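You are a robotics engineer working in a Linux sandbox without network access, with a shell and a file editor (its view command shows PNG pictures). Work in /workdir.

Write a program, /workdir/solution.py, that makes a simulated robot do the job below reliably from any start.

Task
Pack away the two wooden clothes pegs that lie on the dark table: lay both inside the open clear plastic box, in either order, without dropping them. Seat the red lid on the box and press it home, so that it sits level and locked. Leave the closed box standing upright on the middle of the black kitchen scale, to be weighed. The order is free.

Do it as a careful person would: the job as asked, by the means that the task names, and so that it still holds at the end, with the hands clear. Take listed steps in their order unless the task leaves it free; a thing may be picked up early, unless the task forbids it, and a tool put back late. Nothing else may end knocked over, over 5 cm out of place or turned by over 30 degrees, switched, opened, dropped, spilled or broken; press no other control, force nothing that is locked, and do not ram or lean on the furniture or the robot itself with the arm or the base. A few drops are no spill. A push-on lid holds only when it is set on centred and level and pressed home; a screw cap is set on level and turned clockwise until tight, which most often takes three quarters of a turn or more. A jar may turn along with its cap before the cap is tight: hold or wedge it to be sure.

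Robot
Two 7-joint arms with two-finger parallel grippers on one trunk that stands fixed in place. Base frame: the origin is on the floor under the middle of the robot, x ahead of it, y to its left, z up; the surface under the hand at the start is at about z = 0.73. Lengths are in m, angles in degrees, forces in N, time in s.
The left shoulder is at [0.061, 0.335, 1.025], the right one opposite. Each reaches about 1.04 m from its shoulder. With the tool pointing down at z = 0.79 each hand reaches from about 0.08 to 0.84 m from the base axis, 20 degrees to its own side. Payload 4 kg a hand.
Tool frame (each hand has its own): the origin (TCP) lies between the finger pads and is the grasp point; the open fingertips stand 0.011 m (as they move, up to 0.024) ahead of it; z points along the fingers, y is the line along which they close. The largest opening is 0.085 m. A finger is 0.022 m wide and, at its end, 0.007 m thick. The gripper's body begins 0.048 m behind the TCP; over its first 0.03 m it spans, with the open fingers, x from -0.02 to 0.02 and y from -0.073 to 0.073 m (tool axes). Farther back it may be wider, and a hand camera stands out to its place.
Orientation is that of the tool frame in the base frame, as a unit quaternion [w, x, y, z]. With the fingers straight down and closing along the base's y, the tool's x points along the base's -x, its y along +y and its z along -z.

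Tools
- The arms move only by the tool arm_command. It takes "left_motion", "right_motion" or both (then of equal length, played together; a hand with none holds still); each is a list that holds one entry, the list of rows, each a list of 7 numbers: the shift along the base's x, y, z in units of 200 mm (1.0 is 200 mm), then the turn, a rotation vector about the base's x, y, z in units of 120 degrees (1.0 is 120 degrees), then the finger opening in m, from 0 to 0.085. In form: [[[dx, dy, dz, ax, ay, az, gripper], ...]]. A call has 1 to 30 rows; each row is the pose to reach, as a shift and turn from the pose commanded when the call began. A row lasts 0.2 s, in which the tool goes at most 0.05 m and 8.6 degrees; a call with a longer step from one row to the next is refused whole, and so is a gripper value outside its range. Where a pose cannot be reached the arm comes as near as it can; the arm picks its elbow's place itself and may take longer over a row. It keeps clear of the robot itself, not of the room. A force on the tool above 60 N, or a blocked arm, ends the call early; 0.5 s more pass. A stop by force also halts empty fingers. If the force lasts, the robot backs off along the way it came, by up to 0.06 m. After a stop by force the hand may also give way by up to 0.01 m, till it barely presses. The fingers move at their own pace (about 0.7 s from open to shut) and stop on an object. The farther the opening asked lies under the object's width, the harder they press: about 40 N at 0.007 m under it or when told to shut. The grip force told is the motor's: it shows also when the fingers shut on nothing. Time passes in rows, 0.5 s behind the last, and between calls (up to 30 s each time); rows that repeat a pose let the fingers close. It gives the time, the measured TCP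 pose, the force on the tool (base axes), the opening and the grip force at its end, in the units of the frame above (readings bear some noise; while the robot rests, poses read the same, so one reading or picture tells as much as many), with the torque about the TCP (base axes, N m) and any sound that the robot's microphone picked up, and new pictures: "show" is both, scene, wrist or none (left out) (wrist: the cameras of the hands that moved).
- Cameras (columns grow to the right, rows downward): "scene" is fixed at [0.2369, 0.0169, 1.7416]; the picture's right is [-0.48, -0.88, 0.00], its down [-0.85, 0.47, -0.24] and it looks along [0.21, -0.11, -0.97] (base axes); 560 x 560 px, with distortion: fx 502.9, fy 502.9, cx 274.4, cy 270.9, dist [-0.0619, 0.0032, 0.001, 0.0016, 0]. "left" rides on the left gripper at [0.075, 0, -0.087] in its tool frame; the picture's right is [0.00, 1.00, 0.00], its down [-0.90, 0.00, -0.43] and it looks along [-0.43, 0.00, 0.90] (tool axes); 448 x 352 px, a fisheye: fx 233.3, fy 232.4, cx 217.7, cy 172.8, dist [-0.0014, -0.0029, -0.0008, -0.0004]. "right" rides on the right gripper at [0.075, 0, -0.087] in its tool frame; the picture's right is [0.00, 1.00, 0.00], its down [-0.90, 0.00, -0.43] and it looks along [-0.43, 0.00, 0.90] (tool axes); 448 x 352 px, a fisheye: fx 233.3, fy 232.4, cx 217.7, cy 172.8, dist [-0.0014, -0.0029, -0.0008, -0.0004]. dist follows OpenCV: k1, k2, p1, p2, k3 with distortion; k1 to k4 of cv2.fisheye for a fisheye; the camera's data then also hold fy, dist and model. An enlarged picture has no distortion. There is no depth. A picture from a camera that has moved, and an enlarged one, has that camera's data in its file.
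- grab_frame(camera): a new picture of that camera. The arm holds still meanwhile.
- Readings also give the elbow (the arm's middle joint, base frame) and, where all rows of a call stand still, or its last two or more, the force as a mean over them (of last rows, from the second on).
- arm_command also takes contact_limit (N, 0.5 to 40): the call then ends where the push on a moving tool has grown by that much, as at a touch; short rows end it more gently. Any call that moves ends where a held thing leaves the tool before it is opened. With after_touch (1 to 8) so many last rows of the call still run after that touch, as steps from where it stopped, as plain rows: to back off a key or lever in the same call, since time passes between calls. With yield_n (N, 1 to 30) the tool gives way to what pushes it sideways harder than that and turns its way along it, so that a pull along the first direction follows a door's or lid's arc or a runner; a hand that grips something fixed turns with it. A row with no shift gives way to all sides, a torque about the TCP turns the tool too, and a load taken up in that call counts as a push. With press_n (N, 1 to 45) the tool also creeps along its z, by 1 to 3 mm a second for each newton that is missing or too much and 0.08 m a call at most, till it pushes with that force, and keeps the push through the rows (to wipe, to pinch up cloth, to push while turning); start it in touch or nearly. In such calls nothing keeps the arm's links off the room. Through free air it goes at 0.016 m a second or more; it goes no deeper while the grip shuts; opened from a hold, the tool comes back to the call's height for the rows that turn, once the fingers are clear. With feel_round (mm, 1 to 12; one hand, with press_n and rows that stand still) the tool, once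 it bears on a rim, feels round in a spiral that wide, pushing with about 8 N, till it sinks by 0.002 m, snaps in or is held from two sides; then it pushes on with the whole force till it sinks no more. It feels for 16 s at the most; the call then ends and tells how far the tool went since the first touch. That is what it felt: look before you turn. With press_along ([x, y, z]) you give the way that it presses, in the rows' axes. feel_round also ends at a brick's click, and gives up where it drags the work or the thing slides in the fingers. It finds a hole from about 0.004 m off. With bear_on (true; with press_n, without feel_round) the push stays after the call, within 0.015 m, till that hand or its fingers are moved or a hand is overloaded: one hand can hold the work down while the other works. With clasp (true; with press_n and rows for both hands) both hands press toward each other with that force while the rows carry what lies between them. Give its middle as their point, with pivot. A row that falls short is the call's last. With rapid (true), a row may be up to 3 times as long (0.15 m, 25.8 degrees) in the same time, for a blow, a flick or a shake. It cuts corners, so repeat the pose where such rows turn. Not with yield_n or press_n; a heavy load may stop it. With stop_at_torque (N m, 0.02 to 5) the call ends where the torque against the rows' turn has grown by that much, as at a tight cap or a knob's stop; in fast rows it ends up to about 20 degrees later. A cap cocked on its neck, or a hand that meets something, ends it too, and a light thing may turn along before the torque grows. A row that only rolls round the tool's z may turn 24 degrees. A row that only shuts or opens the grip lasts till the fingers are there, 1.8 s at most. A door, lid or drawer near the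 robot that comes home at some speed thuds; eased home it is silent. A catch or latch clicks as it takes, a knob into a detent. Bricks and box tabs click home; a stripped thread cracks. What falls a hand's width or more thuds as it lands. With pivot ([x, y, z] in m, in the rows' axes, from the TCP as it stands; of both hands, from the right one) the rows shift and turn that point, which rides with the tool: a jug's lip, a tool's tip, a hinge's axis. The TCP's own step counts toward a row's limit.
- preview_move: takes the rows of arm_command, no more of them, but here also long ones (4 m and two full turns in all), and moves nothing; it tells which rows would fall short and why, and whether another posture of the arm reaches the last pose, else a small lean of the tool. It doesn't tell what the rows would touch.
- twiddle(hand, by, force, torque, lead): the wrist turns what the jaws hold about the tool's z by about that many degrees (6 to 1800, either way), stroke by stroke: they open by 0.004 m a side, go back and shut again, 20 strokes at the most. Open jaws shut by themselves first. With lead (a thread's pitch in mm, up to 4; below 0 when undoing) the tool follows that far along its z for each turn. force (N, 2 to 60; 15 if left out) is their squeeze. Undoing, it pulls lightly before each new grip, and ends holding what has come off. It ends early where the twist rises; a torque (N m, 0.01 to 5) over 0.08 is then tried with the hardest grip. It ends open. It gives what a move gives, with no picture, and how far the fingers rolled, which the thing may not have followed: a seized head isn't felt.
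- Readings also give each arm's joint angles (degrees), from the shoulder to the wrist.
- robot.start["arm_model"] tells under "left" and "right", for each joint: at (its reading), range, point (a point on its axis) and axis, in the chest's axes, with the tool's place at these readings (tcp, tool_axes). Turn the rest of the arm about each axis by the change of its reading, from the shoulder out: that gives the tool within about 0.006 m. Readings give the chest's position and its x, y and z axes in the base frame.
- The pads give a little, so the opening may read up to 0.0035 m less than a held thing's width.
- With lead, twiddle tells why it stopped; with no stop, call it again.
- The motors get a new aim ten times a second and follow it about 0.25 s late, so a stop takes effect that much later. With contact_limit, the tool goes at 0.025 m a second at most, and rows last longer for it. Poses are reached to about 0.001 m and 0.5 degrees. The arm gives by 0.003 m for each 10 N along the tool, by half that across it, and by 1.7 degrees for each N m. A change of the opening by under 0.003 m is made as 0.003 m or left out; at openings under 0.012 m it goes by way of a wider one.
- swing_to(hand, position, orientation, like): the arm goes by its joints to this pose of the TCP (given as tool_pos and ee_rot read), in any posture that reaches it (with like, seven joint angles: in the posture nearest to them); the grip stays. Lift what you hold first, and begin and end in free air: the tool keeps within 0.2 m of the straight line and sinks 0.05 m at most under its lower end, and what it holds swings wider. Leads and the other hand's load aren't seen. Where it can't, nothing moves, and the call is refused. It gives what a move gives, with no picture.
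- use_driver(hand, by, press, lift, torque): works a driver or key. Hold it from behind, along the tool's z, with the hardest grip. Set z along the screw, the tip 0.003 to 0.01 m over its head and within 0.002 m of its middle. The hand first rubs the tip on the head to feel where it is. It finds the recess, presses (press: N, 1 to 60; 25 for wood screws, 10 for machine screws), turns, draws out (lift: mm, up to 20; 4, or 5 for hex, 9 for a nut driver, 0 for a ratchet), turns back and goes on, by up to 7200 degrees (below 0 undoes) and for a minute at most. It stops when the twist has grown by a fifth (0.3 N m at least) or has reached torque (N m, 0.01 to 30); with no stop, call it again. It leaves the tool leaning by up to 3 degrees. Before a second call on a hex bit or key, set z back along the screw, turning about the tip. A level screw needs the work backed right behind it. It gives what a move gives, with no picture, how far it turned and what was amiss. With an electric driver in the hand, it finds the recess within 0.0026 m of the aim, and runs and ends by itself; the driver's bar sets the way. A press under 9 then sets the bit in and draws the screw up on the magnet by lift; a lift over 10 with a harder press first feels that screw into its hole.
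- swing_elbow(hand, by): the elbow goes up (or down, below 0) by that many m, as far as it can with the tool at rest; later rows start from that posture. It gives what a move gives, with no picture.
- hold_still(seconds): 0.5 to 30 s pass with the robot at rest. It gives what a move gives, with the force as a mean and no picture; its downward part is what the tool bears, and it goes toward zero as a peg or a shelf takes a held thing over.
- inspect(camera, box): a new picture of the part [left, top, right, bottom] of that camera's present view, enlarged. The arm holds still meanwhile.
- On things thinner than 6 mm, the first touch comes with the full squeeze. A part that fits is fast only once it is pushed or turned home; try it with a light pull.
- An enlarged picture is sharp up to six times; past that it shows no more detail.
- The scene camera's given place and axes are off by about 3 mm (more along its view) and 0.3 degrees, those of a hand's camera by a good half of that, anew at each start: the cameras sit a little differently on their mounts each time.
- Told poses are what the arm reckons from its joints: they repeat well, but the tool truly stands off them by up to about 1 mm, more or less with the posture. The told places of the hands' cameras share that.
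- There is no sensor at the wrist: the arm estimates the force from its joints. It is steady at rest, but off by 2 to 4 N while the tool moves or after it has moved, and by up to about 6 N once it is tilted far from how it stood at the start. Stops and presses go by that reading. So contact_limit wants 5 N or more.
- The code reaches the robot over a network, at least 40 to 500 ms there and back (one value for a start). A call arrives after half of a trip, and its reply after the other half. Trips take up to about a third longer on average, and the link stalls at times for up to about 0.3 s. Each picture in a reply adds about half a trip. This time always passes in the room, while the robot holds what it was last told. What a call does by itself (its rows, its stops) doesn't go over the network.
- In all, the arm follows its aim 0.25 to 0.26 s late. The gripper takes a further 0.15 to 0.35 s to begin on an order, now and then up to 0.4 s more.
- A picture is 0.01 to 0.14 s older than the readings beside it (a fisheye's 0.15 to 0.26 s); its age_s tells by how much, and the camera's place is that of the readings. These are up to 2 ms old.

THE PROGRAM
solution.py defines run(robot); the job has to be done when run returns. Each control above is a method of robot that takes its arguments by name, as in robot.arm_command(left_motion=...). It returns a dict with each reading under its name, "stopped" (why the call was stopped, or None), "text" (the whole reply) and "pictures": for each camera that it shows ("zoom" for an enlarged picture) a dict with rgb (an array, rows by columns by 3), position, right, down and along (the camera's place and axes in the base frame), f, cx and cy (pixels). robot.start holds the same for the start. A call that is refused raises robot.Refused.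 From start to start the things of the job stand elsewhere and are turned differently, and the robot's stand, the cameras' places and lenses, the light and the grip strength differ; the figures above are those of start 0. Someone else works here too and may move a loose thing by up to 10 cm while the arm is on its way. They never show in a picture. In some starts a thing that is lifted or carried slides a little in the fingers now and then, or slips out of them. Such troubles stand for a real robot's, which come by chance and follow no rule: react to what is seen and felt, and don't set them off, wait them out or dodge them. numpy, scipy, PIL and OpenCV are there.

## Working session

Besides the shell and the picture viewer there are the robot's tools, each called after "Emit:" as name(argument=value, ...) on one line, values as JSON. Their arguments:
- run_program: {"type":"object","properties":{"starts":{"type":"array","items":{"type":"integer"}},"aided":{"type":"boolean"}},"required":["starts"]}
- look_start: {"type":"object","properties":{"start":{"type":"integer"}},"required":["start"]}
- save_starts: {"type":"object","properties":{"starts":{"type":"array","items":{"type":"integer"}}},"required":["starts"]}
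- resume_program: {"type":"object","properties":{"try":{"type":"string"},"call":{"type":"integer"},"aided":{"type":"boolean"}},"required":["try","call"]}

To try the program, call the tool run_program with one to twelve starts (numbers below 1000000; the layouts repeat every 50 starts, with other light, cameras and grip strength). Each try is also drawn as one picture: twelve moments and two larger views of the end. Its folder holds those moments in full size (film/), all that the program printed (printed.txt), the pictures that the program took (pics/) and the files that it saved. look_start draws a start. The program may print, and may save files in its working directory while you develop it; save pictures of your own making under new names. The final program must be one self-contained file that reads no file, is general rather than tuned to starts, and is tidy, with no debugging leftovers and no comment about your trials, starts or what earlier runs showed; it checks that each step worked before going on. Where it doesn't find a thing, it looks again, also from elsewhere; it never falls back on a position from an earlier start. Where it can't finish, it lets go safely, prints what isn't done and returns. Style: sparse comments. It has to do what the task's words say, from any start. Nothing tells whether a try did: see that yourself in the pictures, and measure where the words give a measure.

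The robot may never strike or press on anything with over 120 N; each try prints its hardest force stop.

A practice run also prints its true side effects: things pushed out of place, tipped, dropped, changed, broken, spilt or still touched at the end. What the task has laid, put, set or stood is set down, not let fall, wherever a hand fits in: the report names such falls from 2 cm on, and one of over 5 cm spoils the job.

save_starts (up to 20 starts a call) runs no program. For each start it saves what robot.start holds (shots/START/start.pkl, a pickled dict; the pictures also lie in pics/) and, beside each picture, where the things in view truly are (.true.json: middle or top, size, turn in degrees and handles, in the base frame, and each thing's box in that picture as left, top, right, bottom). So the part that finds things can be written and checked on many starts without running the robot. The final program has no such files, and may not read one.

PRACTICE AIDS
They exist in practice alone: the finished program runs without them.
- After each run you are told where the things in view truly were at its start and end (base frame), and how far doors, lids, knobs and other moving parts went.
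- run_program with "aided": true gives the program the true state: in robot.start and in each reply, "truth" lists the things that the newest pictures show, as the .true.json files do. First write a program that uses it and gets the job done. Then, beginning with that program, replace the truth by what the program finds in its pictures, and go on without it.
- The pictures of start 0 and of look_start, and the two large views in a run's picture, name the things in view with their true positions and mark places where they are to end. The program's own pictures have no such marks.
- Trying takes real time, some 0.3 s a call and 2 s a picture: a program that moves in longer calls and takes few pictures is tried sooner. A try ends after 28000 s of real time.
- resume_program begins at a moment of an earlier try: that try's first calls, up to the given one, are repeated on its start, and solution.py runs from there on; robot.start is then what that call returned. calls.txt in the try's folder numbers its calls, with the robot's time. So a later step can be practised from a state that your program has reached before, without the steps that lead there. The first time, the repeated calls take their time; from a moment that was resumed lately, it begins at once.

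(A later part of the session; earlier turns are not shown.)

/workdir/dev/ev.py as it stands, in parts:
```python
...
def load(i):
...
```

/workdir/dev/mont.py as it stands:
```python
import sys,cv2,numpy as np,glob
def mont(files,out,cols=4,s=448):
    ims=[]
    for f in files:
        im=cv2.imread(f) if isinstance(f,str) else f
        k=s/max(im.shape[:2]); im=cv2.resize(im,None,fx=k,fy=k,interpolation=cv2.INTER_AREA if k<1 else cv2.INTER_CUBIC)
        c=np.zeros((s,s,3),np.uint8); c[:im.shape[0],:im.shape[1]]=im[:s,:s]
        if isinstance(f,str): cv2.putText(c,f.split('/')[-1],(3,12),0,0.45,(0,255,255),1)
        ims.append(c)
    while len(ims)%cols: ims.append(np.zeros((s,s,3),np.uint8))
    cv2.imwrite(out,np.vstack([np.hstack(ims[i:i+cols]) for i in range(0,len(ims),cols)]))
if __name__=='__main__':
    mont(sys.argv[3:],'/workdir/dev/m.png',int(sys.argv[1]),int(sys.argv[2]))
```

```bash
cd /workdir; cat dev/vision.py; cat dev/debug.py; cat dev/build.sh; cat dev/brief.py
```

```text
"""Puts two clothes pegs into the clear box, closes it and leaves it on the scale."""
from collections import namedtuple
from contextlib import suppress
from functools import cached_property
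from itertools import product

import cv2
import numpy as np
from scipy.spatial.transform import Rotation

TABLE = 0.73
UP = np.array([0.0, 0.0, 1.0])
WORK_MIDDLE = np.array([0.66, -0.04, TABLE])
WORK_HALF = (0.5, 0.62)

SCALE_HEIGHT = 0.018
PAN_AHEAD = 0.018
BOX_HEIGHT = 0.061
LID_HEIGHT = 0.017
PEG_LENGTH = 0.072
PEG_AREA = 0.00085

Pose = namedtuple("Pose", "pos rot")
Found = namedtuple("Found", "pos rot quality")
# An edge runs round a rounded rectangle; profile lists its (inset, height) corners,
# and sign is 1 where the channel is higher inside, -1 outside, 0 either way.
Edge = namedtuple("Edge", "half radius profile channel sign ahead count")

BOX = [Edge((0.081, 0.045), 0.026, [(0, 0.059), (0, 0.061)], "light", 1, 0, 120),
       Edge((0.0759, 0.0398), 0.021, [(0, 0.060)], "light", -1, 0, 90)]
LID = [Edge((0.0843, 0.0487), 0.030, [(0.001, 0), (0, 0.0137), (0.0002, 0.017)], "red", 1, 0, 120)]
SCALE = [Edge((0.110, 0.085), 0.020, [(0, 0.018)], "light", 0, 0, 70),
         Edge((0.110, 0.085), 0.020, [(0, 0.018)], "warm", -1, 0, 50),
         Edge((0.0125, 0.0305), 0.001, [(0, 0.018)], "light", 1, -0.086, 60),
         Edge((0.0035, 0.0205), 0.002, [(0, 0.018)], "light", 1, 0.090, 24)]


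def unit(v):
    return v / (np.linalg.norm(v, axis=-1, keepdims=True) + 1e-12)


def turn(degrees, axis="z"):
    return Rotation.from_euler(axis, degrees, degrees=True)


def wrap(degrees, period=360.0):
    return (degrees + period / 2) % period - period / 2


def bearing(v):
    return float(np.degrees(np.arctan2(v[1], v[0])))


def yaw_of(thing):
    return bearing(thing.rot.apply([1, 0, 0]))


def tilt_of(thing):
    return float(np.degrees(np.arccos(np.clip(thing.rot.apply(UP)[2], -1, 1))))


def gap(a, b):
    return float(np.hypot(a[0] - b[0], a[1] - b[1]))


def at_height(pos, z):
    return np.array([pos[0], pos[1], z])


def to_world(pose, local):
    return pose.pos + pose.rot.apply(local)


def to_local(pose, world):
    return pose.rot.inv().apply(np.asarray(world) - pose.pos)


def compose(outer, inner):
    return Pose(to_world(outer, inner.pos), outer.rot * inner.rot)


def relative(outer, pose):
    return Pose(to_local(outer, pose.pos), outer.rot.inv() * pose.rot)


def raised(pose, by):
    return Pose(pose.pos + by * UP, pose.rot)


class View:
    """A picture with its camera model, and the fingers that stand in it."""

    def __init__(self, picture, tool=None, opening=0.0):
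        self.picture = picture
        self.rgb = np.asarray(picture["rgb"], np.float32)
        self.eye = np.array(picture["position"], float)
        self.axes = np.array([picture["right"], picture["down"], picture["along"]], float)
        self.f = picture["f"]
        self.tool, self.opening = tool, opening

    def project(self, points):
        p = self.picture
        x, y, z = np.moveaxis((np.asarray(points) - self.eye) @ self.axes.T, -1, 0)
        k = p.get("dist")
        if p.get("model") == "fisheye":
            r = np.hypot(x, y) + 1e-12
            t = np.arctan2(r, z)
            s = np.minimum(t, 1.3) ** 2
            gain = t * (1 + s * (k[0] + s * (k[1] + s * (k[2] + s * k[3])))) / r
            a, b = x * gain, y * gain
        else:
            a, b = (np.clip(c / np.maximum(z, 1e-3), -3, 3) for c in (x, y))
            if k is not None and len(k) >= 5:
                s = np.minimum(a * a + b * b, 2.0)
                gain = 1 + s * (k[0] + s * (k[1] + s * k[4]))
                a, b = (a * gain + 2 * k[2] * a * b + k[3] * (s + 2 * a * a),
                        b * gain + k[2] * (s + 2 * b * b) + 2 * k[3] * a * b)
        return np.stack([p["cx"] + self.f * a, p["cy"] + p.get("fy", self.f) * b], -1)

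    def sees(self, points):
        points = np.asarray(points, float)
        pixel = self.project(points)
        rows, cols = self.rgb.shape[:2]
        ok = np.all((pixel > 2) & (pixel < [cols - 3, rows - 3]), -1)
        ok &= unit(points - self.eye) @ self.axes[2] > 0.53
        return ok if self.tool is None else ok & ~self.behind_fingers(points)

    def behind_fingers(self, points):
        eye = to_local(self.tool, self.eye)
        ray = (points - self.eye) @ self.tool.rot.as_matrix()
        inner, tip = self.opening / 2 - 0.003, finger_reach(self.opening)
        hidden = np.zeros(points.shape[:-1], bool)
        for x in (0.021, 0.0135, 0.006, 0.0, -0.006, -0.012):
            t = (x - eye[0]) / np.minimum(ray[..., 0], -1e-9)
            y, back = np.abs(eye[1] + t * ray[..., 1]), tip - eye[2] - t * ray[..., 2]
            pad = (x < 0.02) & (back > -0.002) & (y > inner) & (y < inner + 0.014 + 0.35 * back)
            link = (back > 0.035) & (y < 0.08) & ((y > inner) | (back > 0.06))
            hidden |= (t < 1) & (pad | link)
        return hidden

    def sample(self, image, pixels):
        pixels = pixels.astype(np.float32)
        return cv2.remap(image, pixels[..., 0], pixels[..., 1], cv2.INTER_LINEAR,
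                         borderMode=cv2.BORDER_REPLICATE)

    def plan(self, middle, half, z, cell):
        """The picture laid on a level plane: rows run along x, columns along y."""
        xs, ys = (middle[i] + np.arange(-half[i], half[i], cell) for i in (0, 1))
        grid = np.stack(np.broadcast_arrays(xs[:, None], ys[None], z), -1)
        blur = 0.4 * cell * self.f / np.linalg.norm(at_height(middle, z) - self.eye)
        image = cv2.GaussianBlur(self.rgb, (0, 0), max(blur, 0.3))
        return grid, self.sample(image, self.project(grid)), self.sees(grid)

    @cached_property
    def bright(self):
        """Per pixel, from 0 to 1: how clearly it stands out from the dark table."""
        _, rgb, seen = self.plan(WORK_MIDDLE, (0.3, 0.5), TABLE, 0.01)
        table = np.median(rgb[seen].max(-1)) if seen.any() else 60
        return np.clip(cv2.GaussianBlur(self.rgb[..., 1:].max(-1), (0, 0), 1.5) / table - 1.3, 0, 1).astype(np.float32)


def finger_reach(opening):
    return float(np.interp(opening, [0, 0.02, 0.04, 0.06, 0.085], [0.0238, 0.0237, 0.022, 0.0185, 0.011]))


def channel(rgb, name):
    r, g, b = np.moveaxis(rgb, -1, 0)
    if name == "red":
        return np.maximum(r - 1.35 * g, 0)
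    if name == "wood":
        return np.maximum(np.minimum(r - 1.2 * b, 2.5 * (g - 1.05 * b)), 0)
    if name == "warm":
        return 150 * (r - b) / (r + b + 20)
    return (g + b) / 2


def outline(edge):
    """Evenly spread points and outward normals of an edge, in its thing's frame."""
    angles = np.radians([q * 90 + a for q in range(4) for a in np.linspace(0, 90, 10)] + [360])
    corners = np.array([s for s in ((1, 1), (-1, 1), (-1, -1), (1, -1)) for _ in range(10)] + [(1, 1)])
    points = corners * (np.array(edge.half) - edge.radius) + edge.radius * np.c_[np.cos(angles), np.sin(angles)]
    way = np.r_[0, np.cumsum(np.linalg.norm(np.diff(points, axis=0), axis=1))]
    stops = (np.arange(edge.count) + 0.5) / edge.count * way[-1]
    x, y, a = (np.interp(stops, way, v) for v in (points[:, 0], points[:, 1], angles))
    return np.c_[x + edge.ahead, y, 0 * x], np.c_[np.cos(a), np.sin(a), 0 * a]


def edge_offsets(view, edge, pose, span):
    """For each visible point of an edge: where it is, its sideways direction, how far off it is seen."""
    base, normal = outline(edge)
    options = np.array([base - inset * normal + z * UP for inset, z in edge.profile])
    ray = options - to_local(pose, view.eye)
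    outermost = np.argmax(np.arctan2((ray * normal).sum(-1), np.abs(ray[..., 2])), 0)
    points = to_world(pose, options[outermost, np.arange(len(base))])
    along = pose.rot.apply(np.cross(UP, normal)) * np.sign(-ray[0, 0, 2])
    across = unit(np.cross(points - view.eye, along))
    seen = view.sees(points + 0.002 * across) & view.sees(points - 0.002 * across)
    points, across, along = points[seen], across[seen], along[seen]
    if not len(points):
        return points, across, np.zeros(0), np.zeros(0, bool)
    pixel = np.linalg.norm(points - view.eye, axis=1).mean() / view.f
    steps = np.linspace(-1, 1, 41) * max(span, 3 * pixel)
    step = steps[1] - steps[0]
    lines = points[:, None] + steps[:, None] * across[:, None]
    width = max(0.8 * pixel, step, 0.0004)
    image = channel(cv2.GaussianBlur(view.rgb, (0, 0), width / pixel), edge.channel)
    strips = [view.sample(image, view.project(lines + s * 1.5 * width * along[:, None])) for s in (-1, 0, 1)]
    fall = -np.gradient(sum(strips) / 3, axis=1) * 3 * width / step
    fall = fall * edge.sign if edge.sign else np.abs(fall)
    merit = (fall - np.abs(strips[2] - strips[0])) * np.exp(-(steps / steps[-1]) ** 2)
    peak = (fall[:, 1:-1] >= fall[:, :-2]) & (fall[:, 1:-1] > fall[:, 2:])
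    i, j = np.arange(len(points)), 1 + np.argmax(np.where(peak, merit[:, 1:-1], -1e3), 1)
    a, b, c = fall[i, j - 1], fall[i, j], fall[i, j + 1]
    offset = steps[j] + step * np.clip(0.5 * (a - c) / np.minimum(a - 2 * b + c, -1e-6), -1, 1)
    return points, across, offset, peak[i, j - 1] & (merit[i, j] > np.maximum(3.0, 0.4 * b))


def fit(views, shape, pose, spans=(0.010, 0.006, 0.003, 0.003), rise=1e-5, lean=1e-4):
    """Pulls a shape's edges onto the pictures. rise (m) and lean (rad) say how far it may leave its plane."""
    first = pose
    stiff = np.diag(1 / np.array([1, 1, rise, lean, lean, 10.0]) ** 2)
    quality = 0.0
    for span in spans:
        parts = [edge_offsets(view, edge, pose, span) for view in views for edge in shape]
        points, across, offset, strong = (np.concatenate(p) for p in zip(*parts))
        if strong.sum() < 12:
            return Found(pose.pos, pose.rot, 0.0)
        slope = np.c_[across, np.cross(points - pose.pos, across)]
        gone = np.r_[pose.pos - first.pos, (pose.rot * first.rot.inv()).as_rotvec()]
        change = np.zeros(6)
        for scale in span * np.array([1, 0.5, 0.3, 0.2, 0.15]):
            weight = strong / (1 + ((offset - slope @ change) / scale) ** 2) ** 2 / (0.3 * span) ** 2
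            change = np.linalg.solve((slope.T * weight) @ slope + stiff, (slope.T * weight) @ offset - stiff @ gone)
        pose = Pose(pose.pos + change[:3], Rotation.from_rotvec(change[3:]) * pose.rot)
        pixel = min(np.linalg.norm(pose.pos - view.eye) / view.f for view in views)
        hits = strong & (np.abs(offset - slope @ change) < 0.0007 + 0.5 * pixel)
        quality = hits.sum() / max(len(points), 0.6 * sum(edge.count for edge in shape))
    return Found(pose.pos, pose.rot, float(quality))


def candidates(views, shape, middle, half, floor, count=4, cell=0.0025):
    """Level poses at which the pictures' gradients run like the shape's edges."""
    reach = int(np.hypot(*shape[0].half) / cell) + 2
    half = np.array(half) + reach * cell
    z = floor + np.mean([height for _, height in shape[0].profile])
    fields, cover = [0] * len(shape), 0
    for view in views:
        grid, rgb, seen = view.plan(middle, half, z, cell)
        seen = cv2.erode(seen.astype(np.uint8), np.ones((3, 3)))
        cover = cover + seen
        for n, edge in enumerate(shape):
            fine, broad = (cv2.GaussianBlur(channel(rgb, edge.channel), (0, 0), blur) for blur in (1.0, 5.0))
            dx, dy = np.gradient(fine - broad)
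            fall = -(dx + 1j * dy)
            way = fall / (np.abs(fall) + 1e-6)
            fields[n] = fields[n] + np.array([way, way * way]) * seen * np.abs(fall) / (np.abs(fall) + 1.5)
    fields = [f / np.sqrt(np.maximum(cover, 1)) for f in fields]
    fields = [np.array([f[0].real, f[0].imag, f[1].real, f[1].imag], np.float32) for f in fields]
    rows, cols = grid.shape[0] - 2 * reach, grid.shape[1] - 2 * reach
    symmetric = not any(edge.ahead for edge in shape)
    best, best_yaw = -1e9, 0
    for yaw in range(0, 180 if symmetric else 360, 4):
        score = 0
        for edge, field in zip(shape, fields):
            points, normals = (turn(yaw).apply(v[::3]) for v in outline(edge))
            for (i, j), (c, s, _) in zip(np.rint(points[:, :2] / cell).astype(int) + reach, normals):
                mix = np.float32([edge.sign * c, edge.sign * s, c * c - s * s, 2 * c * s])
                patch = field[:, i:i + rows:2, j:j + cols:2]
                score = score + np.einsum("k,kij->ij", mix * (0.5 if edge.sign else 1), patch)
        best_yaw, best = np.where(score > best, yaw, best_yaw), np.maximum(score, best)
    poses = []
    for _ in range(count):
        i, j = np.unravel_index(np.argmax(best), best.shape)
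        poses.append(Pose(at_height(grid[2 * i + reach, 2 * j + reach], floor), turn(best_yaw[i, j])))
        best[max(i - 4, 0):i + 5, max(j - 4, 0):j + 5] = -1e9
    return poses


def red_share(views, pose, z):
    """How much of the area within a box-sized rim looks red."""
    spots = to_world(pose, [(x, y, z) for x in np.linspace(-0.065, 0.065, 9) for y in np.linspace(-0.04, 0.04, 7)])
    colours = np.concatenate([v.sample(v.rgb, v.project(spots[None]))[0][v.sees(spots)] for v in views])
    return float(np.mean(is_red(colours))) if len(colours) else 0.0


def is_red(rgb):
    r, g, b = np.moveaxis(rgb, -1, 0)
    return (r > 1.5 * g + 15) & (r - g > 2.2 * (g - b))


def search(views, shape, floor=TABLE, near=None, radius=0.13):
    """The best level fit of a shape, near a pose or anywhere on the table."""
    if near is None:
        poses = candidates(views, shape, WORK_MIDDLE, WORK_HALF, floor)
    else:
        poses = [Pose(at_height(near.pos, floor), turn(yaw_of(near)))]
        poses += candidates(views, shape, near.pos, (radius, radius), floor)
    fits = [fit([view], shape, pose) for pose in poses for view in views
            if shape is SCALE or (red_share(views, pose, shape[0].profile[-1][1]) > 0.4) == (shape is LID)]
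    return max(fits, key=lambda found: found.quality, default=Found(*poses[0], 0.0))


def find_pegs(view, middle=WORK_MIDDLE, half=WORK_HALF, floor=TABLE, cell=0.0015):
    """Wood-coloured bars of a peg's size, the likeliest first."""
    grid, rgb, seen = view.plan(middle, half, floor + 0.006, cell)
    r, g, b = np.moveaxis(rgb, -1, 0)
    wood = channel(rgb, "wood")
    disc = lambda size: cv2.getStructuringElement(cv2.MORPH_ELLIPSE, (int(size / cell) | 1,) * 2)
    wood = cv2.morphologyEx(cv2.GaussianBlur(wood, (0, 0), 0.0007 / cell), cv2.MORPH_CLOSE, disc(0.008))
    wood = cv2.morphologyEx(wood, cv2.MORPH_TOPHAT, disc(0.03)) * seen
    pegs = []
    for level in (14, 20, 28, 40, 55):
        count, labels, stats, _ = cv2.connectedComponentsWithStats((wood > level).astype(np.uint8))
        for n in np.flatnonzero(np.abs(stats[:, 4] * cell ** 2 - 0.0011) < 0.0008):
            blob = labels == n
            points = grid[blob]
            axis = np.linalg.svd(points - points.mean(0), full_matrices=False)[2][0]
            frame = Pose(points.mean(0), turn(bearing(axis)))
            low, high = np.percentile(to_local(frame, points), [0.2, 99.8], axis=0)
            length, width = (high - low)[:2] + cell
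            peak = np.percentile(wood[blob], 85)
            red, green, blue = rgb[blob & (r - b >= np.median((r - b)[blob]))].mean(0)
            hue = (green - blue) / max(red - blue, 1)
            misfit = [(length - PEG_LENGTH) / 0.014, (width - 0.015) / 0.009, (hue - 0.55) / 0.22,
                      (level / peak - 0.4) / 0.4, max(0, 45 - peak) / 25]
            pegs.append(Found(at_height(to_world(frame, (low + high) / 2), floor), frame.rot,
                              float(np.exp(-np.sum(np.square(misfit))))))
    return distinct(pegs)


def distinct(things, apart=0.02):
    kept = []
    for thing in sorted(things, key=lambda t: -t.quality):
        if thing.quality > 0.05 and all(gap(thing.pos, other.pos) > apart for other in kept):
            kept.append(thing)
    return kept


def box_load(view, box, cell=0.001):
    """How many pegs' worth of wood shows on the box's floor, and toward which side it lies."""
    grid, rgb, seen = view.plan(box.pos, (0.08, 0.08), box.pos[2] + 0.012, cell)
    points, wood = grid[seen], channel(rgb, "wood")[seen]
    inside = np.all(np.abs(to_local(box, points)[:, :2]) < (0.07, 0.036), 1)
    points = points[inside & (wood > max(18, 0.4 * np.percentile(wood[inside], 98)))]
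    return len(points) * cell ** 2 / PEG_AREA, unit((points - box.pos).sum(0))


def clutter(views, points):
    """How likely each point lies within something bright, as far as the views agree."""
    odds = sum(view.sees(points) * (3 * view.sample(view.bright, view.project(points[None]))[0] - 1.5) for view in views)
    return 1 / (1 + np.exp(1.5 - odds))


# ---- dev only
import pickle, time, traceback
np.set_printoptions(precision=4, suppress=True, linewidth=200)
LOG = open("log.txt", "w")
STATE = {"n": 0, "v": 0, "truth": []}
def log(*a): print(*a, file=LOG, flush=True)
def fmt(t):
    if t is None: return "None"
    return f"{np.round(t.pos,4)} y{yaw_of(t):.1f} t{tilt_of(t):.1f}" + (f" q{t.quality:.2f}" if hasattr(t, "quality") else "")
class Spy:
    def __init__(s, robot): s._r = robot; s.start = robot.start; s.Refused = robot.Refused
    def __getattr__(s, name):
        def call(**kw):
            r = getattr(s._r, name)(**kw); STATE["n"] += 1
            if name == "arm_command":
                h = "left" if "left_motion" in kw else "right"
                extra = [l.replace("the force on the tool changed by as much as was asked; the commanded pose now lies on the row's line, as far along as", "TOUCH")[:150] for l in r["text"].split("\n") if not l.startswith(("left_", "right_", "chest", "time_s", "left joints", "right joints"))]
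                e = Rotation.from_quat(np.roll(r[h + "_ee_rot"], -1)).as_euler("ZYX", degrees=True)
                log(f"  #{STATE['n']} t{r['time_s']} {h[0]} n{len(kw[h+'_motion'][0])} {r[h+'_tool_pos']} [{e[0]:.1f} {-e[1]:.1f} {wrap(e[2]-180):.1f}] F{np.round(r[h+'_force']).astype(int)} w{r[h+'_width']} J{np.round(r[h+'_joint angles']).astype(int)} E{np.round(r[h+'_elbow'],2)}", *extra)
            if name == "swing_elbow":
                h = kw["hand"]; log(f"  #{STATE['n']} t{r['time_s']} {h[0]} elbow {r[h+'_tool_pos']} J{np.round(r[h+'_joint angles']).astype(int)} E{np.round(r[h+'_elbow'],2)}", r["stopped"])
            t = r.get("truth")
            if t and name == "grab_frame":
                t = t.get("things", t) if isinstance(t, dict) else t
                STATE["truth"] = t
                log("     TRUE", *[f"{x['name'][-3:]}{x['centre']} y{x['yaw']} t{x['tilt']}" for x in t if x["name"] in ("lid", "kit box", "clothes peg")])
            return r
        return call
_vi = View.__init__
def _init(s, picture, tool=None, opening=0.0):
    _vi(s, picture, tool, opening); s.n = STATE["v"]; STATE["v"] += 1
    pickle.dump((picture, None if tool is None else (tool.pos, tool.rot.as_quat()), opening, STATE["truth"]), open(f"v{s.n:02d}.pkl", "wb"))
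View.__init__ = _init
NAMES = {id(BOX): "box", id(LID): "lid", id(SCALE): "scale", id(None): "peg"}
def _wrap(name, before=None, after=None):
    f = getattr(Job, name)
    def g(s, *a, **k):
        if before: before(s, *a, **k)
        r = f(s, *a, **k)
        if after: after(s, r, *a, **k)
        return r
    g.__name__ = name
    setattr(Job, name, g)
_sight, _sl = sight, sight_level
def sight(v, sh, t):
    try: r = _sight(v, sh, t)
    except Setback:
        log(f"   sight v{v.n} {NAMES[id(sh)]} FAILED from {fmt(t)}"); raise
    log(f"   sight v{v.n} {NAMES[id(sh)]} {fmt(r)}"); return r
def sight_level(v, sh, t):
    r = _sl(v, sh, t)
    if sh: log(f"      => {fmt(r)}")
    return r
_td = Arm.touch_down
def _td2(s, p):
    r = _td(s, p); log(f"   touch {r*1e3:.1f} z={s.pose.pos[2]}"); return r
Arm.touch_down = _td2
_wrap("take_stock", None, lambda s, r, vs: log(f" stock v{vs[-1].n} miss={r} scale {fmt(s.scale)} box {fmt(s.box)} lid {fmt(s.lid)} pegs", [fmt(p) for p in s.pegs], "packed", s.packed))
_wrap("cheapest", None, lambda s, r, *a: log(f"  plan {r.arm.name} cost {r.cost:.2f} hold {r.hold.pos} {r.hold.rot.as_euler('ZYX',degrees=True).round()} open {r.opening} goal {fmt(r.goal)}"))
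_wrap("calibrate", None, lambda s, r: log("  calib", *[a.camera_shift for a in s.arms], s.scene_shift))
_wrap("next_step", None, lambda s, r: log("STEP", r and r.__name__))
_wrap("recover", lambda s: log("SETBACK", traceback.format_exc().strip().split("\n")[-1]))
_wa = box_load
def box_load(v, b):
    r = _wa(v, b); log(f"   load v{v.n} {r[0]:.2f}"); return r
MAX_SETBACKS = 4
_run = run
def run(robot):
    t0 = time.process_time()
    try: _run(Spy(robot))
    except Exception: log(traceback.format_exc()); print(traceback.format_exc()[-100:])
    log("cpu", time.process_time() - t0)
#!/bin/bash
cd /workdir/dev && cat vision.py motion.py job.py > core.py && cat core.py "$@" > ../solution.py && python3 -m pyflakes core.py 2>/dev/null; python3 -c "import core"
import sys,glob,re
for d in [d for r in sys.argv[1:] for d in sorted(glob.glob(f'/workdir/runs/{int(r):03d}_*'))]:
    o=d.split('/')[-1]+':'; last=''
    for l in open(d+'/log.txt'):
        w=l.split()
        if not w: continue
        if w[0].startswith('#'):
            last=w[0]
            if 'heard' in l: o+=' ♪'+l.split('heard:')[1].strip()[:12]
            if 'out of reach' in l: o+=' OOR'+last
        elif w[0]=='STEP': o+=' |'+w[1]
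        elif w[0]=='SETBACK': o+=f' !!{last}:'+l.split(':',1)[1].strip()[:70]
        elif w[0]=='sight': o+=' '+(w[1]+'FAIL' if 'FAILED' in l else w[2][0]+w[-1][2:].lstrip('.').replace('00','99'))
        elif w[0]=='touch': o+=' T'+w[1]
        elif w[0]=='load': o+=' L'+w[2]
        elif w[0]=='stock': o+=' ['+('' if 'miss=None' in l else 'MISS '+w[3]+' '+w[1]+' ')+','.join(q[2:].replace('00','99') if q!='0.00' else '0' for q in re.findall(r' q(\d\.\d\d)',l))+']'
        elif w[0]=='plan': o+=' '+w[1][0].upper()
        elif w[0]=='Traceback': o+=' CRASH'
    print(o,last)
```

```bash
cd /workdir; grep -n -E "STEP|plan|#(4[5-9]|5[0-9]|6[0-5]) |SETBACK|stock" runs/015_start3/log.txt | cut -c1-330 | head -40
```

```text
8: stock v3 miss=the scale scale None box None lid None pegs [] packed 0
11: stock v4 miss=None scale [0.4482 0.0326 0.73  ] y0.3 t0.0 q0.74 box [ 0.4536 -0.2289  0.73  ] y150.8 t0.0 q1.00 lid [0.4226 0.2292 0.73  ] y-0.1 t0.0 q1.00 pegs ['[0.6196 0.0217 0.73  ] y-4.6 t0.0 q0.85', '[ 0.6224 -0.2874  0.73  ] y20.5 t0.0 q0.83'] packed 0
12:STEP calibrate
35: stock v9 miss=None scale [0.455  0.0255 0.73  ] y0.5 t0.0 q0.61 box [ 0.4507 -0.2314  0.73  ] y150.7 t0.0 q1.00 lid [0.4197 0.2266 0.73  ] y-180.0 t0.0 q1.00 pegs ['[0.6167 0.0192 0.73  ] y-4.4 t0.0 q0.87', '[ 0.6198 -0.2897  0.73  ] y20.8 t0.0 q0.85'] packed 0
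36:STEP place_box
37:  plan right cost 0.30 hold [0.     0.0425 0.061 ] [ 180.    0. -174.] open 0.038 goal [0.473  0.0256 0.748 ] y-179.5 t0.0
60:  #45 t105.9 r n15 [0.3495, -0.4307, 1.0504] [-0.2 -0.1 -0.1] F[0 0 0] w0.0269 J[ 70  -9  81 107  10  75   8] E[ 0.05 -0.39  1.44]
61:  #46 t106.8 r elbow [0.3496, -0.4304, 1.0503] J[ 70  -9  81 107  10  75   8] E[ 0.05 -0.39  1.44] None
63: stock v14 miss=None scale [0.4549 0.0256 0.73  ] y0.4 t0.0 q0.58 box [0.4818 0.0226 0.748 ] y0.8 t0.0 q0.74 lid [0.4198 0.2267 0.73  ] y180.0 t0.0 q1.00 pegs ['[ 0.6198 -0.2897  0.73  ] y20.8 t0.0 q0.87', '[0.618  0.0192 0.73  ] y-5.0 t0.0 q0.86'] packed 0
64:STEP pack_peg
65:  plan right cost 0.01 hold [0.     0.     0.0257] [  0.   0. 180.] open 0.04 goal [0.4818 0.0226 0.748 ] y0.8 t0.0 q0.74
66:  #48 t113.9 r n12 [0.6193, -0.2897, 0.8649] [20.7 0.1 -0.4] F[1 0 0] w0.04 J[155 -55 124  78  46  71 -14] E[ 0.38 -0.46  1.27]
69:  #51 t119.0 r n16 [0.6092, -0.2832, 0.7903] [20.7 -0.3 0.3] F[1 0 1] w0.04 J[156 -60 127  84  50  62 -18] E[ 0.39 -0.46  1.24]
72:  #54 t123.3 r n12 [0.6088, -0.2845, 0.7555] [20.7 0.2 0.1] F[ 1 -1  2] w0.04 J[156 -62 129  85  53  58 -20] E[ 0.41 -0.47  1.22]
75:  #57 t126.6 r n3 [0.6089, -0.2843, 0.7556] [20.7 0.2 0.1] F[ 1 -1  2] w0.0124 J[156 -62 129  85  53  58 -20] E[ 0.41 -0.47  1.22]
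76:  #58 t130.1 r n13 [0.4936, -0.038, 0.8606] [43.4 0.1 -0.1] F[2 0 0] w0.012 J[175 -69  95  88  69  86 -38] E[ 0.45 -0.35  1.18] right hand out of reach, approached as far as the arm can: row 11 (row 11: joint 1 at its end (1 is at the shoulder); short by 0.03 m and 3.0 degrees)
77:SETBACK <run_path>.Setback: the right hand fell short of its aim
78:  #59 t131.1 r n2 [0.4934, -0.038, 0.8807] [43.4 0.1 -0.1] F[ 1  0 -1] w0.012 J[175 -67  94  86  67  88 -37] E[ 0.44 -0.35  1.2 ]
79:  #60 t133.9 r n11 [0.6093, -0.2846, 0.7847] [20.5 0.4 0.3] F[2 0 2] w0.012 J[148 -76  99  85  76  82 -31] E[ 0.41 -0.53  1.13]
80:  #61 t136.2 r n8 [0.6088, -0.2841, 0.7646] [20.6 0.2 -0.2] F[ 2 -2  0] w0.012 J[149 -78 101  85  77  80 -32] E[ 0.42 -0.53  1.12]
81:  #62 t138.6 r n16 [0.6089, -0.2841, 0.7557] [20.5 0.2 -0.2] F[ 1 -1  2] w0.012 J[149 -79 101  86  78  80 -32] E[ 0.42 -0.53  1.11] stopped in row 9 (right hand): TOUCH the tool got
83:  #63 t140.2 r n3 [0.6089, -0.2842, 0.7557] [20.5 0.4 0.3] F[ 1 -1  1] w0.032 J[149 -79 101  86  78  80 -32] E[ 0.42 -0.53  1.11]
84:  #64 t141.6 r n4 [0.6089, -0.2845, 0.8259] [20.5 0.4 0.3] F[ 1 -2 -1] w0.032 J[148 -73  97  83  72  85 -30] E[ 0.41 -0.53  1.16]
85:  #65 t144.8 r n13 [0.3499, -0.4292, 1.0496] [0.5 -0.2 0.0] F[1 0 0] w0.032 J[100 -50  61 107  42 100 -42] E[ 0.12 -0.64  1.3 ]
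88: stock v18 miss=None scale [0.4549 0.0255 0.73  ] y0.5 t0.0 q0.53 box [0.4817 0.0225 0.748 ] y0.8 t0.0 q0.76 lid [0.4197 0.2266 0.73  ] y-179.9 t0.0 q0.98 pegs ['[ 0.6195 -0.2899  0.73  ] y19.9 t0.0 q0.84', '[0.6176 0.0191 0.73  ] y-4.8 t0.0 q0.84'] packed 0
89:STEP count_pegs
98: stock v20 miss=None scale [0.4551 0.0262 0.73  ] y-0.0 t0.0 q0.52 box [0.4818 0.0226 0.748 ] y0.8 t0.0 q0.73 lid [0.4198 0.2267 0.73  ] y-180.0 t0.0 q1.00 pegs ['[ 0.6195 -0.29    0.73  ] y20.0 t0.0 q0.87', '[0.6181 0.019  0.73  ] y-5.0 t0.0 q0.85'] packed 0
99:STEP pack_peg
100:  plan right cost 0.60 hold [0.     0.     0.0257] [-15.   0. 180.] open 0.0505 goal [0.4818 0.0226 0.748 ] y0.8 t0.0 q0.73
112:SETBACK <run_path>.Setback: the right hand fell short of its aim
123: stock v24 miss=None scale [0.4549 0.0253 0.73  ] y0.6 t0.0 q0.52 box [0.4819 0.0226 0.748 ] y0.6 t0.0 q0.72 lid [0.4197 0.2266 0.73  ] y179.8 t0.0 q1.00 pegs ['[0.618  0.0192 0.73  ] y-4.9 t0.0 q0.86', '[ 0.6185 -0.2891  0.73  ] y4.4 t0.0 q0.84'] packed 0
124:STEP count_pegs
133: stock v26 miss=None scale [0.4549 0.0254 0.73  ] y0.6 t0.0 q0.55 box [0.4816 0.0225 0.748 ] y1.0 t0.0 q0.76 lid [0.4197 0.2264 0.73  ] y179.7 t0.0 q0.99 pegs ['[0.6181 0.0191 0.73  ] y-4.7 t0.0 q0.88', '[ 0.6205 -0.2888  0.73  ] y4.5 t0.0 q0.83'] packed 0
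134:STEP pack_peg
135:  plan left cost 0.03 hold [0.     0.     0.0257] [  0.   0. 180.] open 0.04 goal [0.4816 0.0225 0.748 ] y1.0 t0.0 q0.76
165: stock v32 miss=None scale [0.455  0.0257 0.73  ] y0.5 t0.0 q0.50 box [0.4819 0.0203 0.748 ] y-1.3 t0.0 q0.76 lid [0.4198 0.2266 0.73  ] y-179.9 t0.0 q0.99 pegs ['[ 0.6181 -0.2892  0.73  ] y4.5 t0.0 q0.84'] packed 1
166:STEP pack_peg
167:  plan right cost 0.61 hold [0.     0.     0.0257] [-15.   0. 180.] open 0.0505 goal [0.4819 0.0203 0.748 ] y-1.3 t0.0 q0.76
179:SETBACK <run_path>.Setback: the right hand fell short of its aim
190: stock v36 miss=None scale [0.4548 0.0255 0.73  ] y0.6 t0.0 q0.49 box [0.4819 0.0203 0.748 ] y-1.3 t0.0 q0.77 lid [0.4197 0.2267 0.73  ] y179.9 t0.0 q1.00 pegs ['[ 0.6187 -0.2889  0.73  ] y-10.7 t0.0 q0.88'] packed 1
```

```bash
cd /workdir; grep -E " r (n|elbow)" runs/015_start3/log.txt | sed -E 's/F\[[^]]*\] //' | cut -c1-150 | head -24; python3 - <<'E'
import pickle
s=pickle.load(open('shots/3/start.pkl','rb'))
import json
for h in ('left','right'):
    print(h, s['arm_model'][h]); print(s[h+'_joint angles'])
import numpy as np
for i in range(0,50,3):
    s=pickle.load(open(f'shots/{i}/start.pkl','rb'))
    print(i, np.round(s['left_joint angles']).astype(int), np.round(s['right_joint angles']).astype(int), s['right_tool_pos'])
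E
```

```text
  #4 t12.5 r n22 [0.3629, -0.4143, 1.0539] [28.8 -0.0 0.0] w0.0851 J[ 80   1 100 105  -1  75  49] E[ 0.08 -0.32  1.45]
  #5 t14.1 r n5 [0.3495, -0.43, 1.0503] [-0.1 0.1 0.0] w0.0851 J[ 75   8 105 107  -8  75  32] E[ 0.09 -0.27  1.44]
  #6 t15.0 r elbow [0.3496, -0.4299, 1.0504] J[ 75   8 105 107  -8  75  32] E[ 0.09 -0.27  1.44] None
  #19 t52.2 r n15 [0.4214, 0.0458, 0.9311] [-26.3 -0.4 0.0] w0.0851 J[ 83  54  80  82 -53  86 -32] E[0.11 0.01 1.27]
  #22 t59.9 r n21 [0.4606, 0.0052, 0.9286] [113.3 0.1 -0.1] w0.0851 J[ 67  40  49  82 -31  71  98] E[ 0.18 -0.08  1.34]
  #25 t65.9 r n18 [0.35, -0.4304, 1.0495] [-0.1 0.5 0.3] w0.0851 J[ 67  15 106 107 -16  77  43] E[ 0.12 -0.23  1.43]
  #26 t67.5 r elbow [0.3502, -0.43, 1.0494] J[ 85   4 112 107  -4  74  28] E[ 0.08 -0.3   1.44] None
  #28 t74.4 r n8 [0.4297, -0.2688, 0.9011] [-29.2 -0.1 6.4] w0.038 J[ 56  32  74 118 -45  60  12] E[ 0.2  -0.14  1.38]
  #31 t79.8 r n16 [0.4225, -0.2646, 0.8262] [-29.2 -0.1 6.4] w0.038 J[ 49  39  63 124 -57  50  22] E[ 0.24 -0.13  1.35]
  #34 t84.4 r n12 [0.4228, -0.2638, 0.7905] [-29.7 -0.1 6.4] w0.038 J[ 46  43  58 126 -65  47  28] E[ 0.27 -0.13  1.33]
  #37 t87.8 r n3 [0.4228, -0.264, 0.7908] [-29.7 0.1 6.2] w0.0071 J[ 46  43  58 126 -65  47  28] E[ 0.27 -0.13  1.33]
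  #38 t92.2 r n15 [0.473, -0.0174, 0.8251] [0.5 0.0 6.8] w0.0071 J[ 65  50  54  95 -53  61   8] E[ 0.2  -0.04  1.29]
  #41 t95.2 r n1 [0.4732, -0.0148, 0.821] [0.5 0.0 6.8] w0.0071 J[ 65  50  54  95 -54  60   8] E[ 0.21 -0.04  1.29]
  #42 t98.7 r n19 [0.4739, -0.0158, 0.809] [0.5 0.1 6.8] w0.0071 J[ 64  51  53  95 -55  59   9] E[ 0.21 -0.04  1.29] stopped in row 14 (right hand): T
  #43 t100.5 r n3 [0.4739, -0.0157, 0.809] [1.0 0.1 6.8] w0.0269 J[ 64  51  53  95 -54  59  10] E[ 0.21 -0.04  1.29]
  #44 t102.0 r n4 [0.4742, -0.0154, 0.8788] [1.0 0.1 6.8] w0.0269 J[ 67  45  58  92 -48  66   4] E[ 0.19 -0.06  1.32]
  #45 t105.9 r n15 [0.3495, -0.4307, 1.0504] [-0.2 -0.1 -0.1] w0.0269 J[ 70  -9  81 107  10  75   8] E[ 0.05 -0.39  1.44]
  #46 t106.8 r elbow [0.3496, -0.4304, 1.0503] J[ 70  -9  81 107  10  75   8] E[ 0.05 -0.39  1.44] None
  #48 t113.9 r n12 [0.6193, -0.2897, 0.8649] [20.7 0.1 -0.4] w0.04 J[155 -55 124  78  46  71 -14] E[ 0.38 -0.46  1.27]
  #51 t119.0 r n16 [0.6092, -0.2832, 0.7903] [20.7 -0.3 0.3] w0.04 J[156 -60 127  84  50  62 -18] E[ 0.39 -0.46  1.24]
  #54 t123.3 r n12 [0.6088, -0.2845, 0.7555] [20.7 0.2 0.1] w0.04 J[156 -62 129  85  53  58 -20] E[ 0.41 -0.47  1.22]
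  #57 t126.6 r n3 [0.6089, -0.2843, 0.7556] [20.7 0.2 0.1] w0.0124 J[156 -62 129  85  53  58 -20] E[ 0.41 -0.47  1.22]
  #58 t130.1 r n13 [0.4936, -0.038, 0.8606] [43.4 0.1 -0.1] w0.012 J[175 -69  95  88  69  86 -38] E[ 0.45 -0.35  1.18] right hand out of reach, approa
  #59 t131.1 r n2 [0.4934, -0.038, 0.8807] [43.4 0.1 -0.1] w0.012 J[175 -67  94  86  67  88 -37] E[ 0.44 -0.35  1.2 ]
left {'at': [14.3, 24.91, -27.6, 81.25, 11.57, 76.62, 137.66], 'range': [[-175.0, 175.0], [-126.0, 126.0], [-175.0, 175.0], [2.0, 145.0], [-175.0, 175.0], [-117.0, 117.0], [-175.0, 175.0]], 'point': [[0.06, 0.33, -0.1284], [0.0613, 0.3352, 0.0], [0.1488, 0.3195, 0.1908], [0.2307, 0.2928, 0.3828], [0.3765, 0.1513, 0.3359], [0.4525, 0.0817, 0.3115], [0.4525, 0.0815, 0.144]], 'axis': [[0.0, 0.0, -1.0], [0.247, 0.969, 0.0], [0.4082, -0.1041, 0.9069], [0.626, 0.755, -0.1951], [0.7188, -0.6557, -0.231], [0.6739, 0.7388, 0.0], [0.0004, -0.0003, -1.0]], 'slides': [False, False, False, False, False, False, False], 'tcp': [0.4525, 0.0815, 0.002], 'tool_axes': [[-1.0, 0.0006, -0.0004], [0.0006, 1.0, -0.0003], [0.0004, -0.0003, -1.0]]}
[14.3, 24.9, -27.6, 81.2, 11.6, 76.6, 137.7]
right {'at': [120.69, -39.44, 77.56, 93.87, 38.55, 94.75, 137.11], 'range': [[-175.0, 175.0], [-126.0, 126.0], [-175.0, 175.0], [2.0, 145.0], [-175.0, 175.0], [-117.0, 117.0], [-175.0, 175.0]], 'point': [[0.06, -0.33, -0.1284], [0.0646, -0.3273, 0.0], [0.1383, -0.4389, 0.1625], [0.2029, -0.5504, 0.3289], [0.3517, -0.4059, 0.3505], [0.429, -0.334, 0.3594], [0.4292, -0.3338, 0.192]], 'axis': [[0.0, 0.0, 1.0], [-0.8599, -0.5104, 0.0], [-0.3242, 0.5462, -0.7723], [-0.5702, 0.5386, 0.6203], [-0.7312, -0.6769, -0.0844], [-0.6793, 0.7339, -0.0008], [-0.0017, -0.0005, 1.0]], 'slides': [False, False, False, False, False, False, False],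 'tcp': [0.4294, -0.3338, 0.0499], 'tool_axes': [[-1.0, 0.0018, -0.0017], [0.0018, 1.0, 0.0005], [0.0017, 0.0005, -1.0]]}
[120.7, -39.4, 77.6, 93.9, 38.5, 94.8, 137.1]
0 [ 12  35 -28  66  16  83 142] [-38  34 -80  84  34  90 139] [0.4712, -0.2709, 1.0689]
3 [ 14  25 -28  81  12  77 138] [121 -39  78  94  38  95 137] [0.4291, -0.334, 1.0747]
6 [ -1  20 -39  84  13  80 141] [ -1  18 -37  80  10  86 144] [0.4348, -0.1503, 1.0952]
9 [ 39  18  -5  88   2  74 136] [-40  37 -83  90  37  86 136] [0.4665, -0.2786, 1.0362]
12 [  -3   26   40   80  -17   80 -137] [-44  34 -84  87  34  89 141] [0.4562, -0.2959, 1.0654]
15 [ 13  18 -22  77   7  86 145] [117 -38  77  95  37  94 140] [0.4207, -0.3455, 1.0753]
18 [ 21  24 -20  70   8  87 140] [  22   23   53   92  -19   75 -146] [0.475, -0.4349, 1.0162]
21 [ -6  30 -40  79  19  79 146] [  30   26   54   85  -21   80 -156] [0.5112, -0.3631, 1.0348]
24 [ 24  20 -26  89   9  73 128] [  46   26   72   93  -26   79 -151] [0.4724, -0.3426, 1.028]
27 [  9  17 -24  80   7  84 147] [-29  28 -64  82  25  85 146] [0.4814, -0.2527, 1.065]
30 [ 37  43   3  38  -2 100 145] [  51   20   83   92  -20   86 -148] [0.43, -0.3844, 1.0844]
33 [ -4  31 -40  77  20  79 144] [-41  18 -76  90  18  86 144] [0.3984, -0.2302, 1.0965]
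36 [ 21  37 -21  49  13  96 143] [  21   19   49   95  -15   73 -149] [0.4551, -0.4361, 1.0179]
39 [  -5   26   38   78  -16   82 -138] [  28   27   64   78  -24   89 -147] [0.5036, -0.4116, 1.0787]
42 [ 12  36 -29  67  17  81 141] [-31  34 -69  89  32  79 140] [0.4819, -0.2516, 1.0142]
45 [-13  29 -47  81  21  79 145] [  45   27   67   96  -25   75 -154] [0.4778, -0.3286, 1.0026]
48 [  8  23 -32  83  12  77 139] [  30   29   62   80  -25   86 -150] [0.5182, -0.3868, 1.0547]
```

```bash
cd /workdir; grep -E "TRUE|sight|=>|calib" runs/015_start3/log.txt | cut -c1-220 | sed -n 1,50p; cat dev/lv.py
```

```text
     TRUE peg[0.607, 0.023, 0.735] y175.0 t0 box[0.444, -0.227, 0.76] y151.0 t0 peg[0.612, -0.283, 0.735] y-159.0 t0 lid[0.41, 0.23, 0.738] y180.0 t0
     TRUE peg[0.607, 0.023, 0.735] y175.0 t0 box[0.444, -0.227, 0.76] y151.0 t0 peg[0.612, -0.283, 0.735] y-159.0 t0 lid[0.41, 0.23, 0.738] y180.0 t0
STEP calibrate
     TRUE peg[0.607, 0.023, 0.735] y175.0 t0 box[0.444, -0.227, 0.76] y151.0 t0 peg[0.612, -0.283, 0.735] y-159.0 t0 lid[0.41, 0.23, 0.738] y180.0 t0
   sight v5 scale [0.4469 0.028  0.7275] y-0.0 t1.1 q0.83
      => [0.4472 0.028  0.7277] y0.1 t0.0 q0.82
     TRUE peg[0.607, 0.023, 0.735] y175.0 t0 box[0.444, -0.227, 0.76] y151.0 t0 peg[0.612, -0.283, 0.735] y-159.0 t0 lid[0.41, 0.23, 0.738] y180.0 t0
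   sight v6 scale [0.4455 0.0325 0.7277] y0.1 t0.3 q0.81
      => [0.4455 0.0326 0.7275] y0.1 t0.0 q0.79
     TRUE peg[0.607, 0.023, 0.735] y175.0 t0 box[0.444, -0.227, 0.76] y151.0 t0 peg[0.612, -0.283, 0.735] y-159.0 t0 lid[0.41, 0.23, 0.738] y180.0 t0
   sight v7 scale [0.4463 0.0301 0.7275] y-0.1 t1.2 q0.77
      => [0.4461 0.0301 0.7269] y-0.3 t0.0 q0.75
     TRUE peg[0.607, 0.023, 0.735] y175.0 t0 box[0.444, -0.227, 0.76] y151.0 t0 peg[0.612, -0.283, 0.735] y-159.0 t0 lid[0.41, 0.23, 0.738] y180.0 t0
   sight v8 scale [0.444  0.0304 0.7278] y-0.2 t0.8 q0.80
      => [0.4441 0.0308 0.7281] y-0.0 t0.0 q0.80
  calib [-0.0014  0.0022 -0.0024] [-0.001   0.0005 -0.0025] [-0.0029 -0.0026  0.    ]
     TRUE peg[0.607, 0.023, 0.735] y175.0 t0 box[0.444, -0.227, 0.76] y151.0 t0 peg[0.612, -0.283, 0.735] y-159.0 t0 lid[0.41, 0.23, 0.738] y180.0 t0
     TRUE peg[0.607, 0.023, 0.735] y175.0 t0 box[0.444, -0.227, 0.76] y151.0 t0 peg[0.612, -0.283, 0.735] y-159.0 t0
   sight v10 box [ 0.4446 -0.2257  0.7288] y150.6 t1.5 q0.87
      => [ 0.4438 -0.2271  0.73  ] y150.5 t0.0 q0.84
     TRUE peg[0.607, 0.023, 0.735] y175.0 t0 box[0.444, -0.227, 0.76] y151.0 t0 peg[0.612, -0.283, 0.735] y-159.0 t0
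   sight v11 box [ 0.4443 -0.2262  0.7296] y150.3 t1.2 q1.00
      => [ 0.4433 -0.2271  0.7307] y150.4 t0.0 q0.97
     TRUE peg[0.607, 0.023, 0.735] y175.0 t0 box[0.444, -0.227, 0.76] y151.0 t0 peg[0.612, -0.283, 0.735] y-159.0 t0
   sight v12 box [ 0.4445 -0.2261  0.7294] y149.5 t1.2 q0.88
      => [ 0.4432 -0.2268  0.7307] y149.6 t0.0 q0.86
     TRUE peg[0.607, 0.023, 0.735] y175.0 t0 box[0.473, 0.025, 0.795] y-179.0 t0 peg[0.612, -0.283, 0.735] y-159.0 t0 lid[0.41, 0.23, 0.738] y180.0 t0
   sight v13 box [0.4729 0.025  0.765 ] y-179.7 t0.6 q0.74
      => [0.4728 0.0244 0.7655] y-179.8 t0.0 q0.74
     TRUE peg[0.607, 0.023, 0.735] y175.0 t0 box[0.474, 0.026, 0.778] y-179.0 t0 peg[0.612, -0.283, 0.735] y-159.0 t0 lid[0.41, 0.23, 0.738] y180.0 t0
     TRUE peg[0.607, 0.023, 0.735] y175.0 t0 box[0.474, 0.026, 0.778] y-179.0 t0 peg[0.612, -0.283, 0.735] y-159.0 t0
   sight v15 peg [ 0.609  -0.2834  0.73  ] y20.6 t0.0 q0.97
     TRUE peg[0.607, 0.023, 0.735] y175.0 t0 box[0.474, 0.026, 0.778] y-179.0 t0 peg[0.612, -0.283, 0.735] y-159.0 t0
   sight v16 peg [ 0.609  -0.2839  0.73  ] y20.8 t0.0 q0.95
     TRUE peg[0.607, 0.023, 0.735] y175.0 t0 box[0.474, 0.026, 0.778] y-179.0 t0 peg[0.612, -0.283, 0.735] y-159.0 t0
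   sight v17 peg [ 0.6088 -0.2843  0.73  ] y21.1 t0.0 q0.97
     TRUE peg[0.607, 0.023, 0.735] y175.0 t0 box[0.474, 0.026, 0.778] y-179.0 t0 peg[0.612, -0.284, 0.735] y-159.0 t0 lid[0.41, 0.23, 0.738] y180.0 t0
     TRUE peg[0.607, 0.023, 0.735] y175.0 t0 box[0.474, 0.026, 0.778] y-179.0 t0 peg[0.612, -0.284, 0.735] y-159.0 t0 lid[0.41, 0.23, 0.738] y180.0 t0
   sight v19 box [0.4734 0.0271 0.7469] y1.1 t0.9 q0.93
      => [0.4735 0.0264 0.7473] y1.0 t0.0 q0.93
     TRUE peg[0.607, 0.023, 0.735] y175.0 t0 box[0.474, 0.026, 0.778] y-179.0 t0 peg[0.612, -0.284, 0.735] y-159.0 t0 lid[0.41, 0.23, 0.738] y180.0 t0
     TRUE peg[0.607, 0.023, 0.735] y175.0 t0 box[0.474, 0.026, 0.778] y-179.0 t0 peg[0.612, -0.284, 0.735] y-159.0 t0
   sight v21 peg [ 0.6093 -0.2828  0.73  ] y20.2 t0.0 q0.99
     TRUE peg[0.607, 0.023, 0.735] y175.0 t0 box[0.474, 0.026, 0.778] y-179.0 t0 peg[0.612, -0.284, 0.735] y-159.0 t0
   sight v22 peg [ 0.6087 -0.2834  0.73  ] y20.4 t0.0 q0.96
     TRUE peg[0.607, 0.023, 0.735] y175.0 t0 box[0.474, 0.026, 0.778] y-179.0 t0 peg[0.612, -0.284, 0.735] y-159.0 t0
   sight v23 peg [ 0.6077 -0.2836  0.73  ] y20.4 t0.0 q0.88
     TRUE peg[0.607, 0.023, 0.735] y175.0 t0 box[0.474, 0.026, 0.778] y-179.0 t0 peg[0.612, -0.283, 0.735] y-175.0 t0 lid[0.41, 0.23, 0.738] y180.0 t0
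     TRUE peg[0.607, 0.023, 0.735] y175.0 t0 box[0.474, 0.026, 0.778] y-179.0 t0 peg[0.612, -0.283, 0.735] y-175.0 t0 lid[0.41, 0.23, 0.738] y180.0 t0
   sight v25 box [0.4733 0.0263 0.7468] y1.0 t0.4 q0.94
import pickle,sys,glob
from core import *
from mont import mont
np.set_printoptions(precision=4,suppress=True,linewidth=200)
def rundir(r): r=str(r).split('/'); return glob.glob(f'/workdir/runs/{int(r[0]):03d}_start'+(r[1] if len(r)>1 else '*'))[0]
def lv(r,n):
    p,t,o,T=pickle.load(open(f'{rundir(r)}/v{int(n):02d}.pkl','rb'))
    v=View(p,None if t is None else Pose(t[0],Rotation.from_quat(t[1])),o); v.T=T; v.n=n
    return v
def fmt(t): return f"{np.round(t.pos,4)} y{yaw_of(t):.1f} t{tilt_of(t):.1f}" + (f" q{t.quality:.2f}" if hasattr(t, "quality") else "")
def draw(v,shape=None,pose=None,k=2,im=None):
    if im is None: im=cv2.resize(v.rgb.astype(np.uint8)[...,::-1],None,fx=k,fy=k,interpolation=cv2.INTER_CUBIC)
    for e in shape or []:
        p,a,o,s=edge_offsets(v,e,pose,0.003)[:4]
        for q,oo,ss in zip((v.project(p)+.5)*k-.5,o,s): cv2.circle(im,tuple(int(round(c)) for c in q),1,(0,255,0) if ss and abs(oo)<0.0015 else (0,0,255),-1)
    return im
if __name__=='__main__':
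    ims=[]
    for a in sys.argv[3:]:
        r,ns=a.split(':')
        for n in ns.split(','):
            im=draw(lv(r,n)); cv2.putText(im,f'{r}:{n}',(5,30),0,1,(0,255,255),2); ims.append(im)
    mont(ims,'/workdir/dev/m.png',int(sys.argv[1]),int(sys.argv[2]))
```

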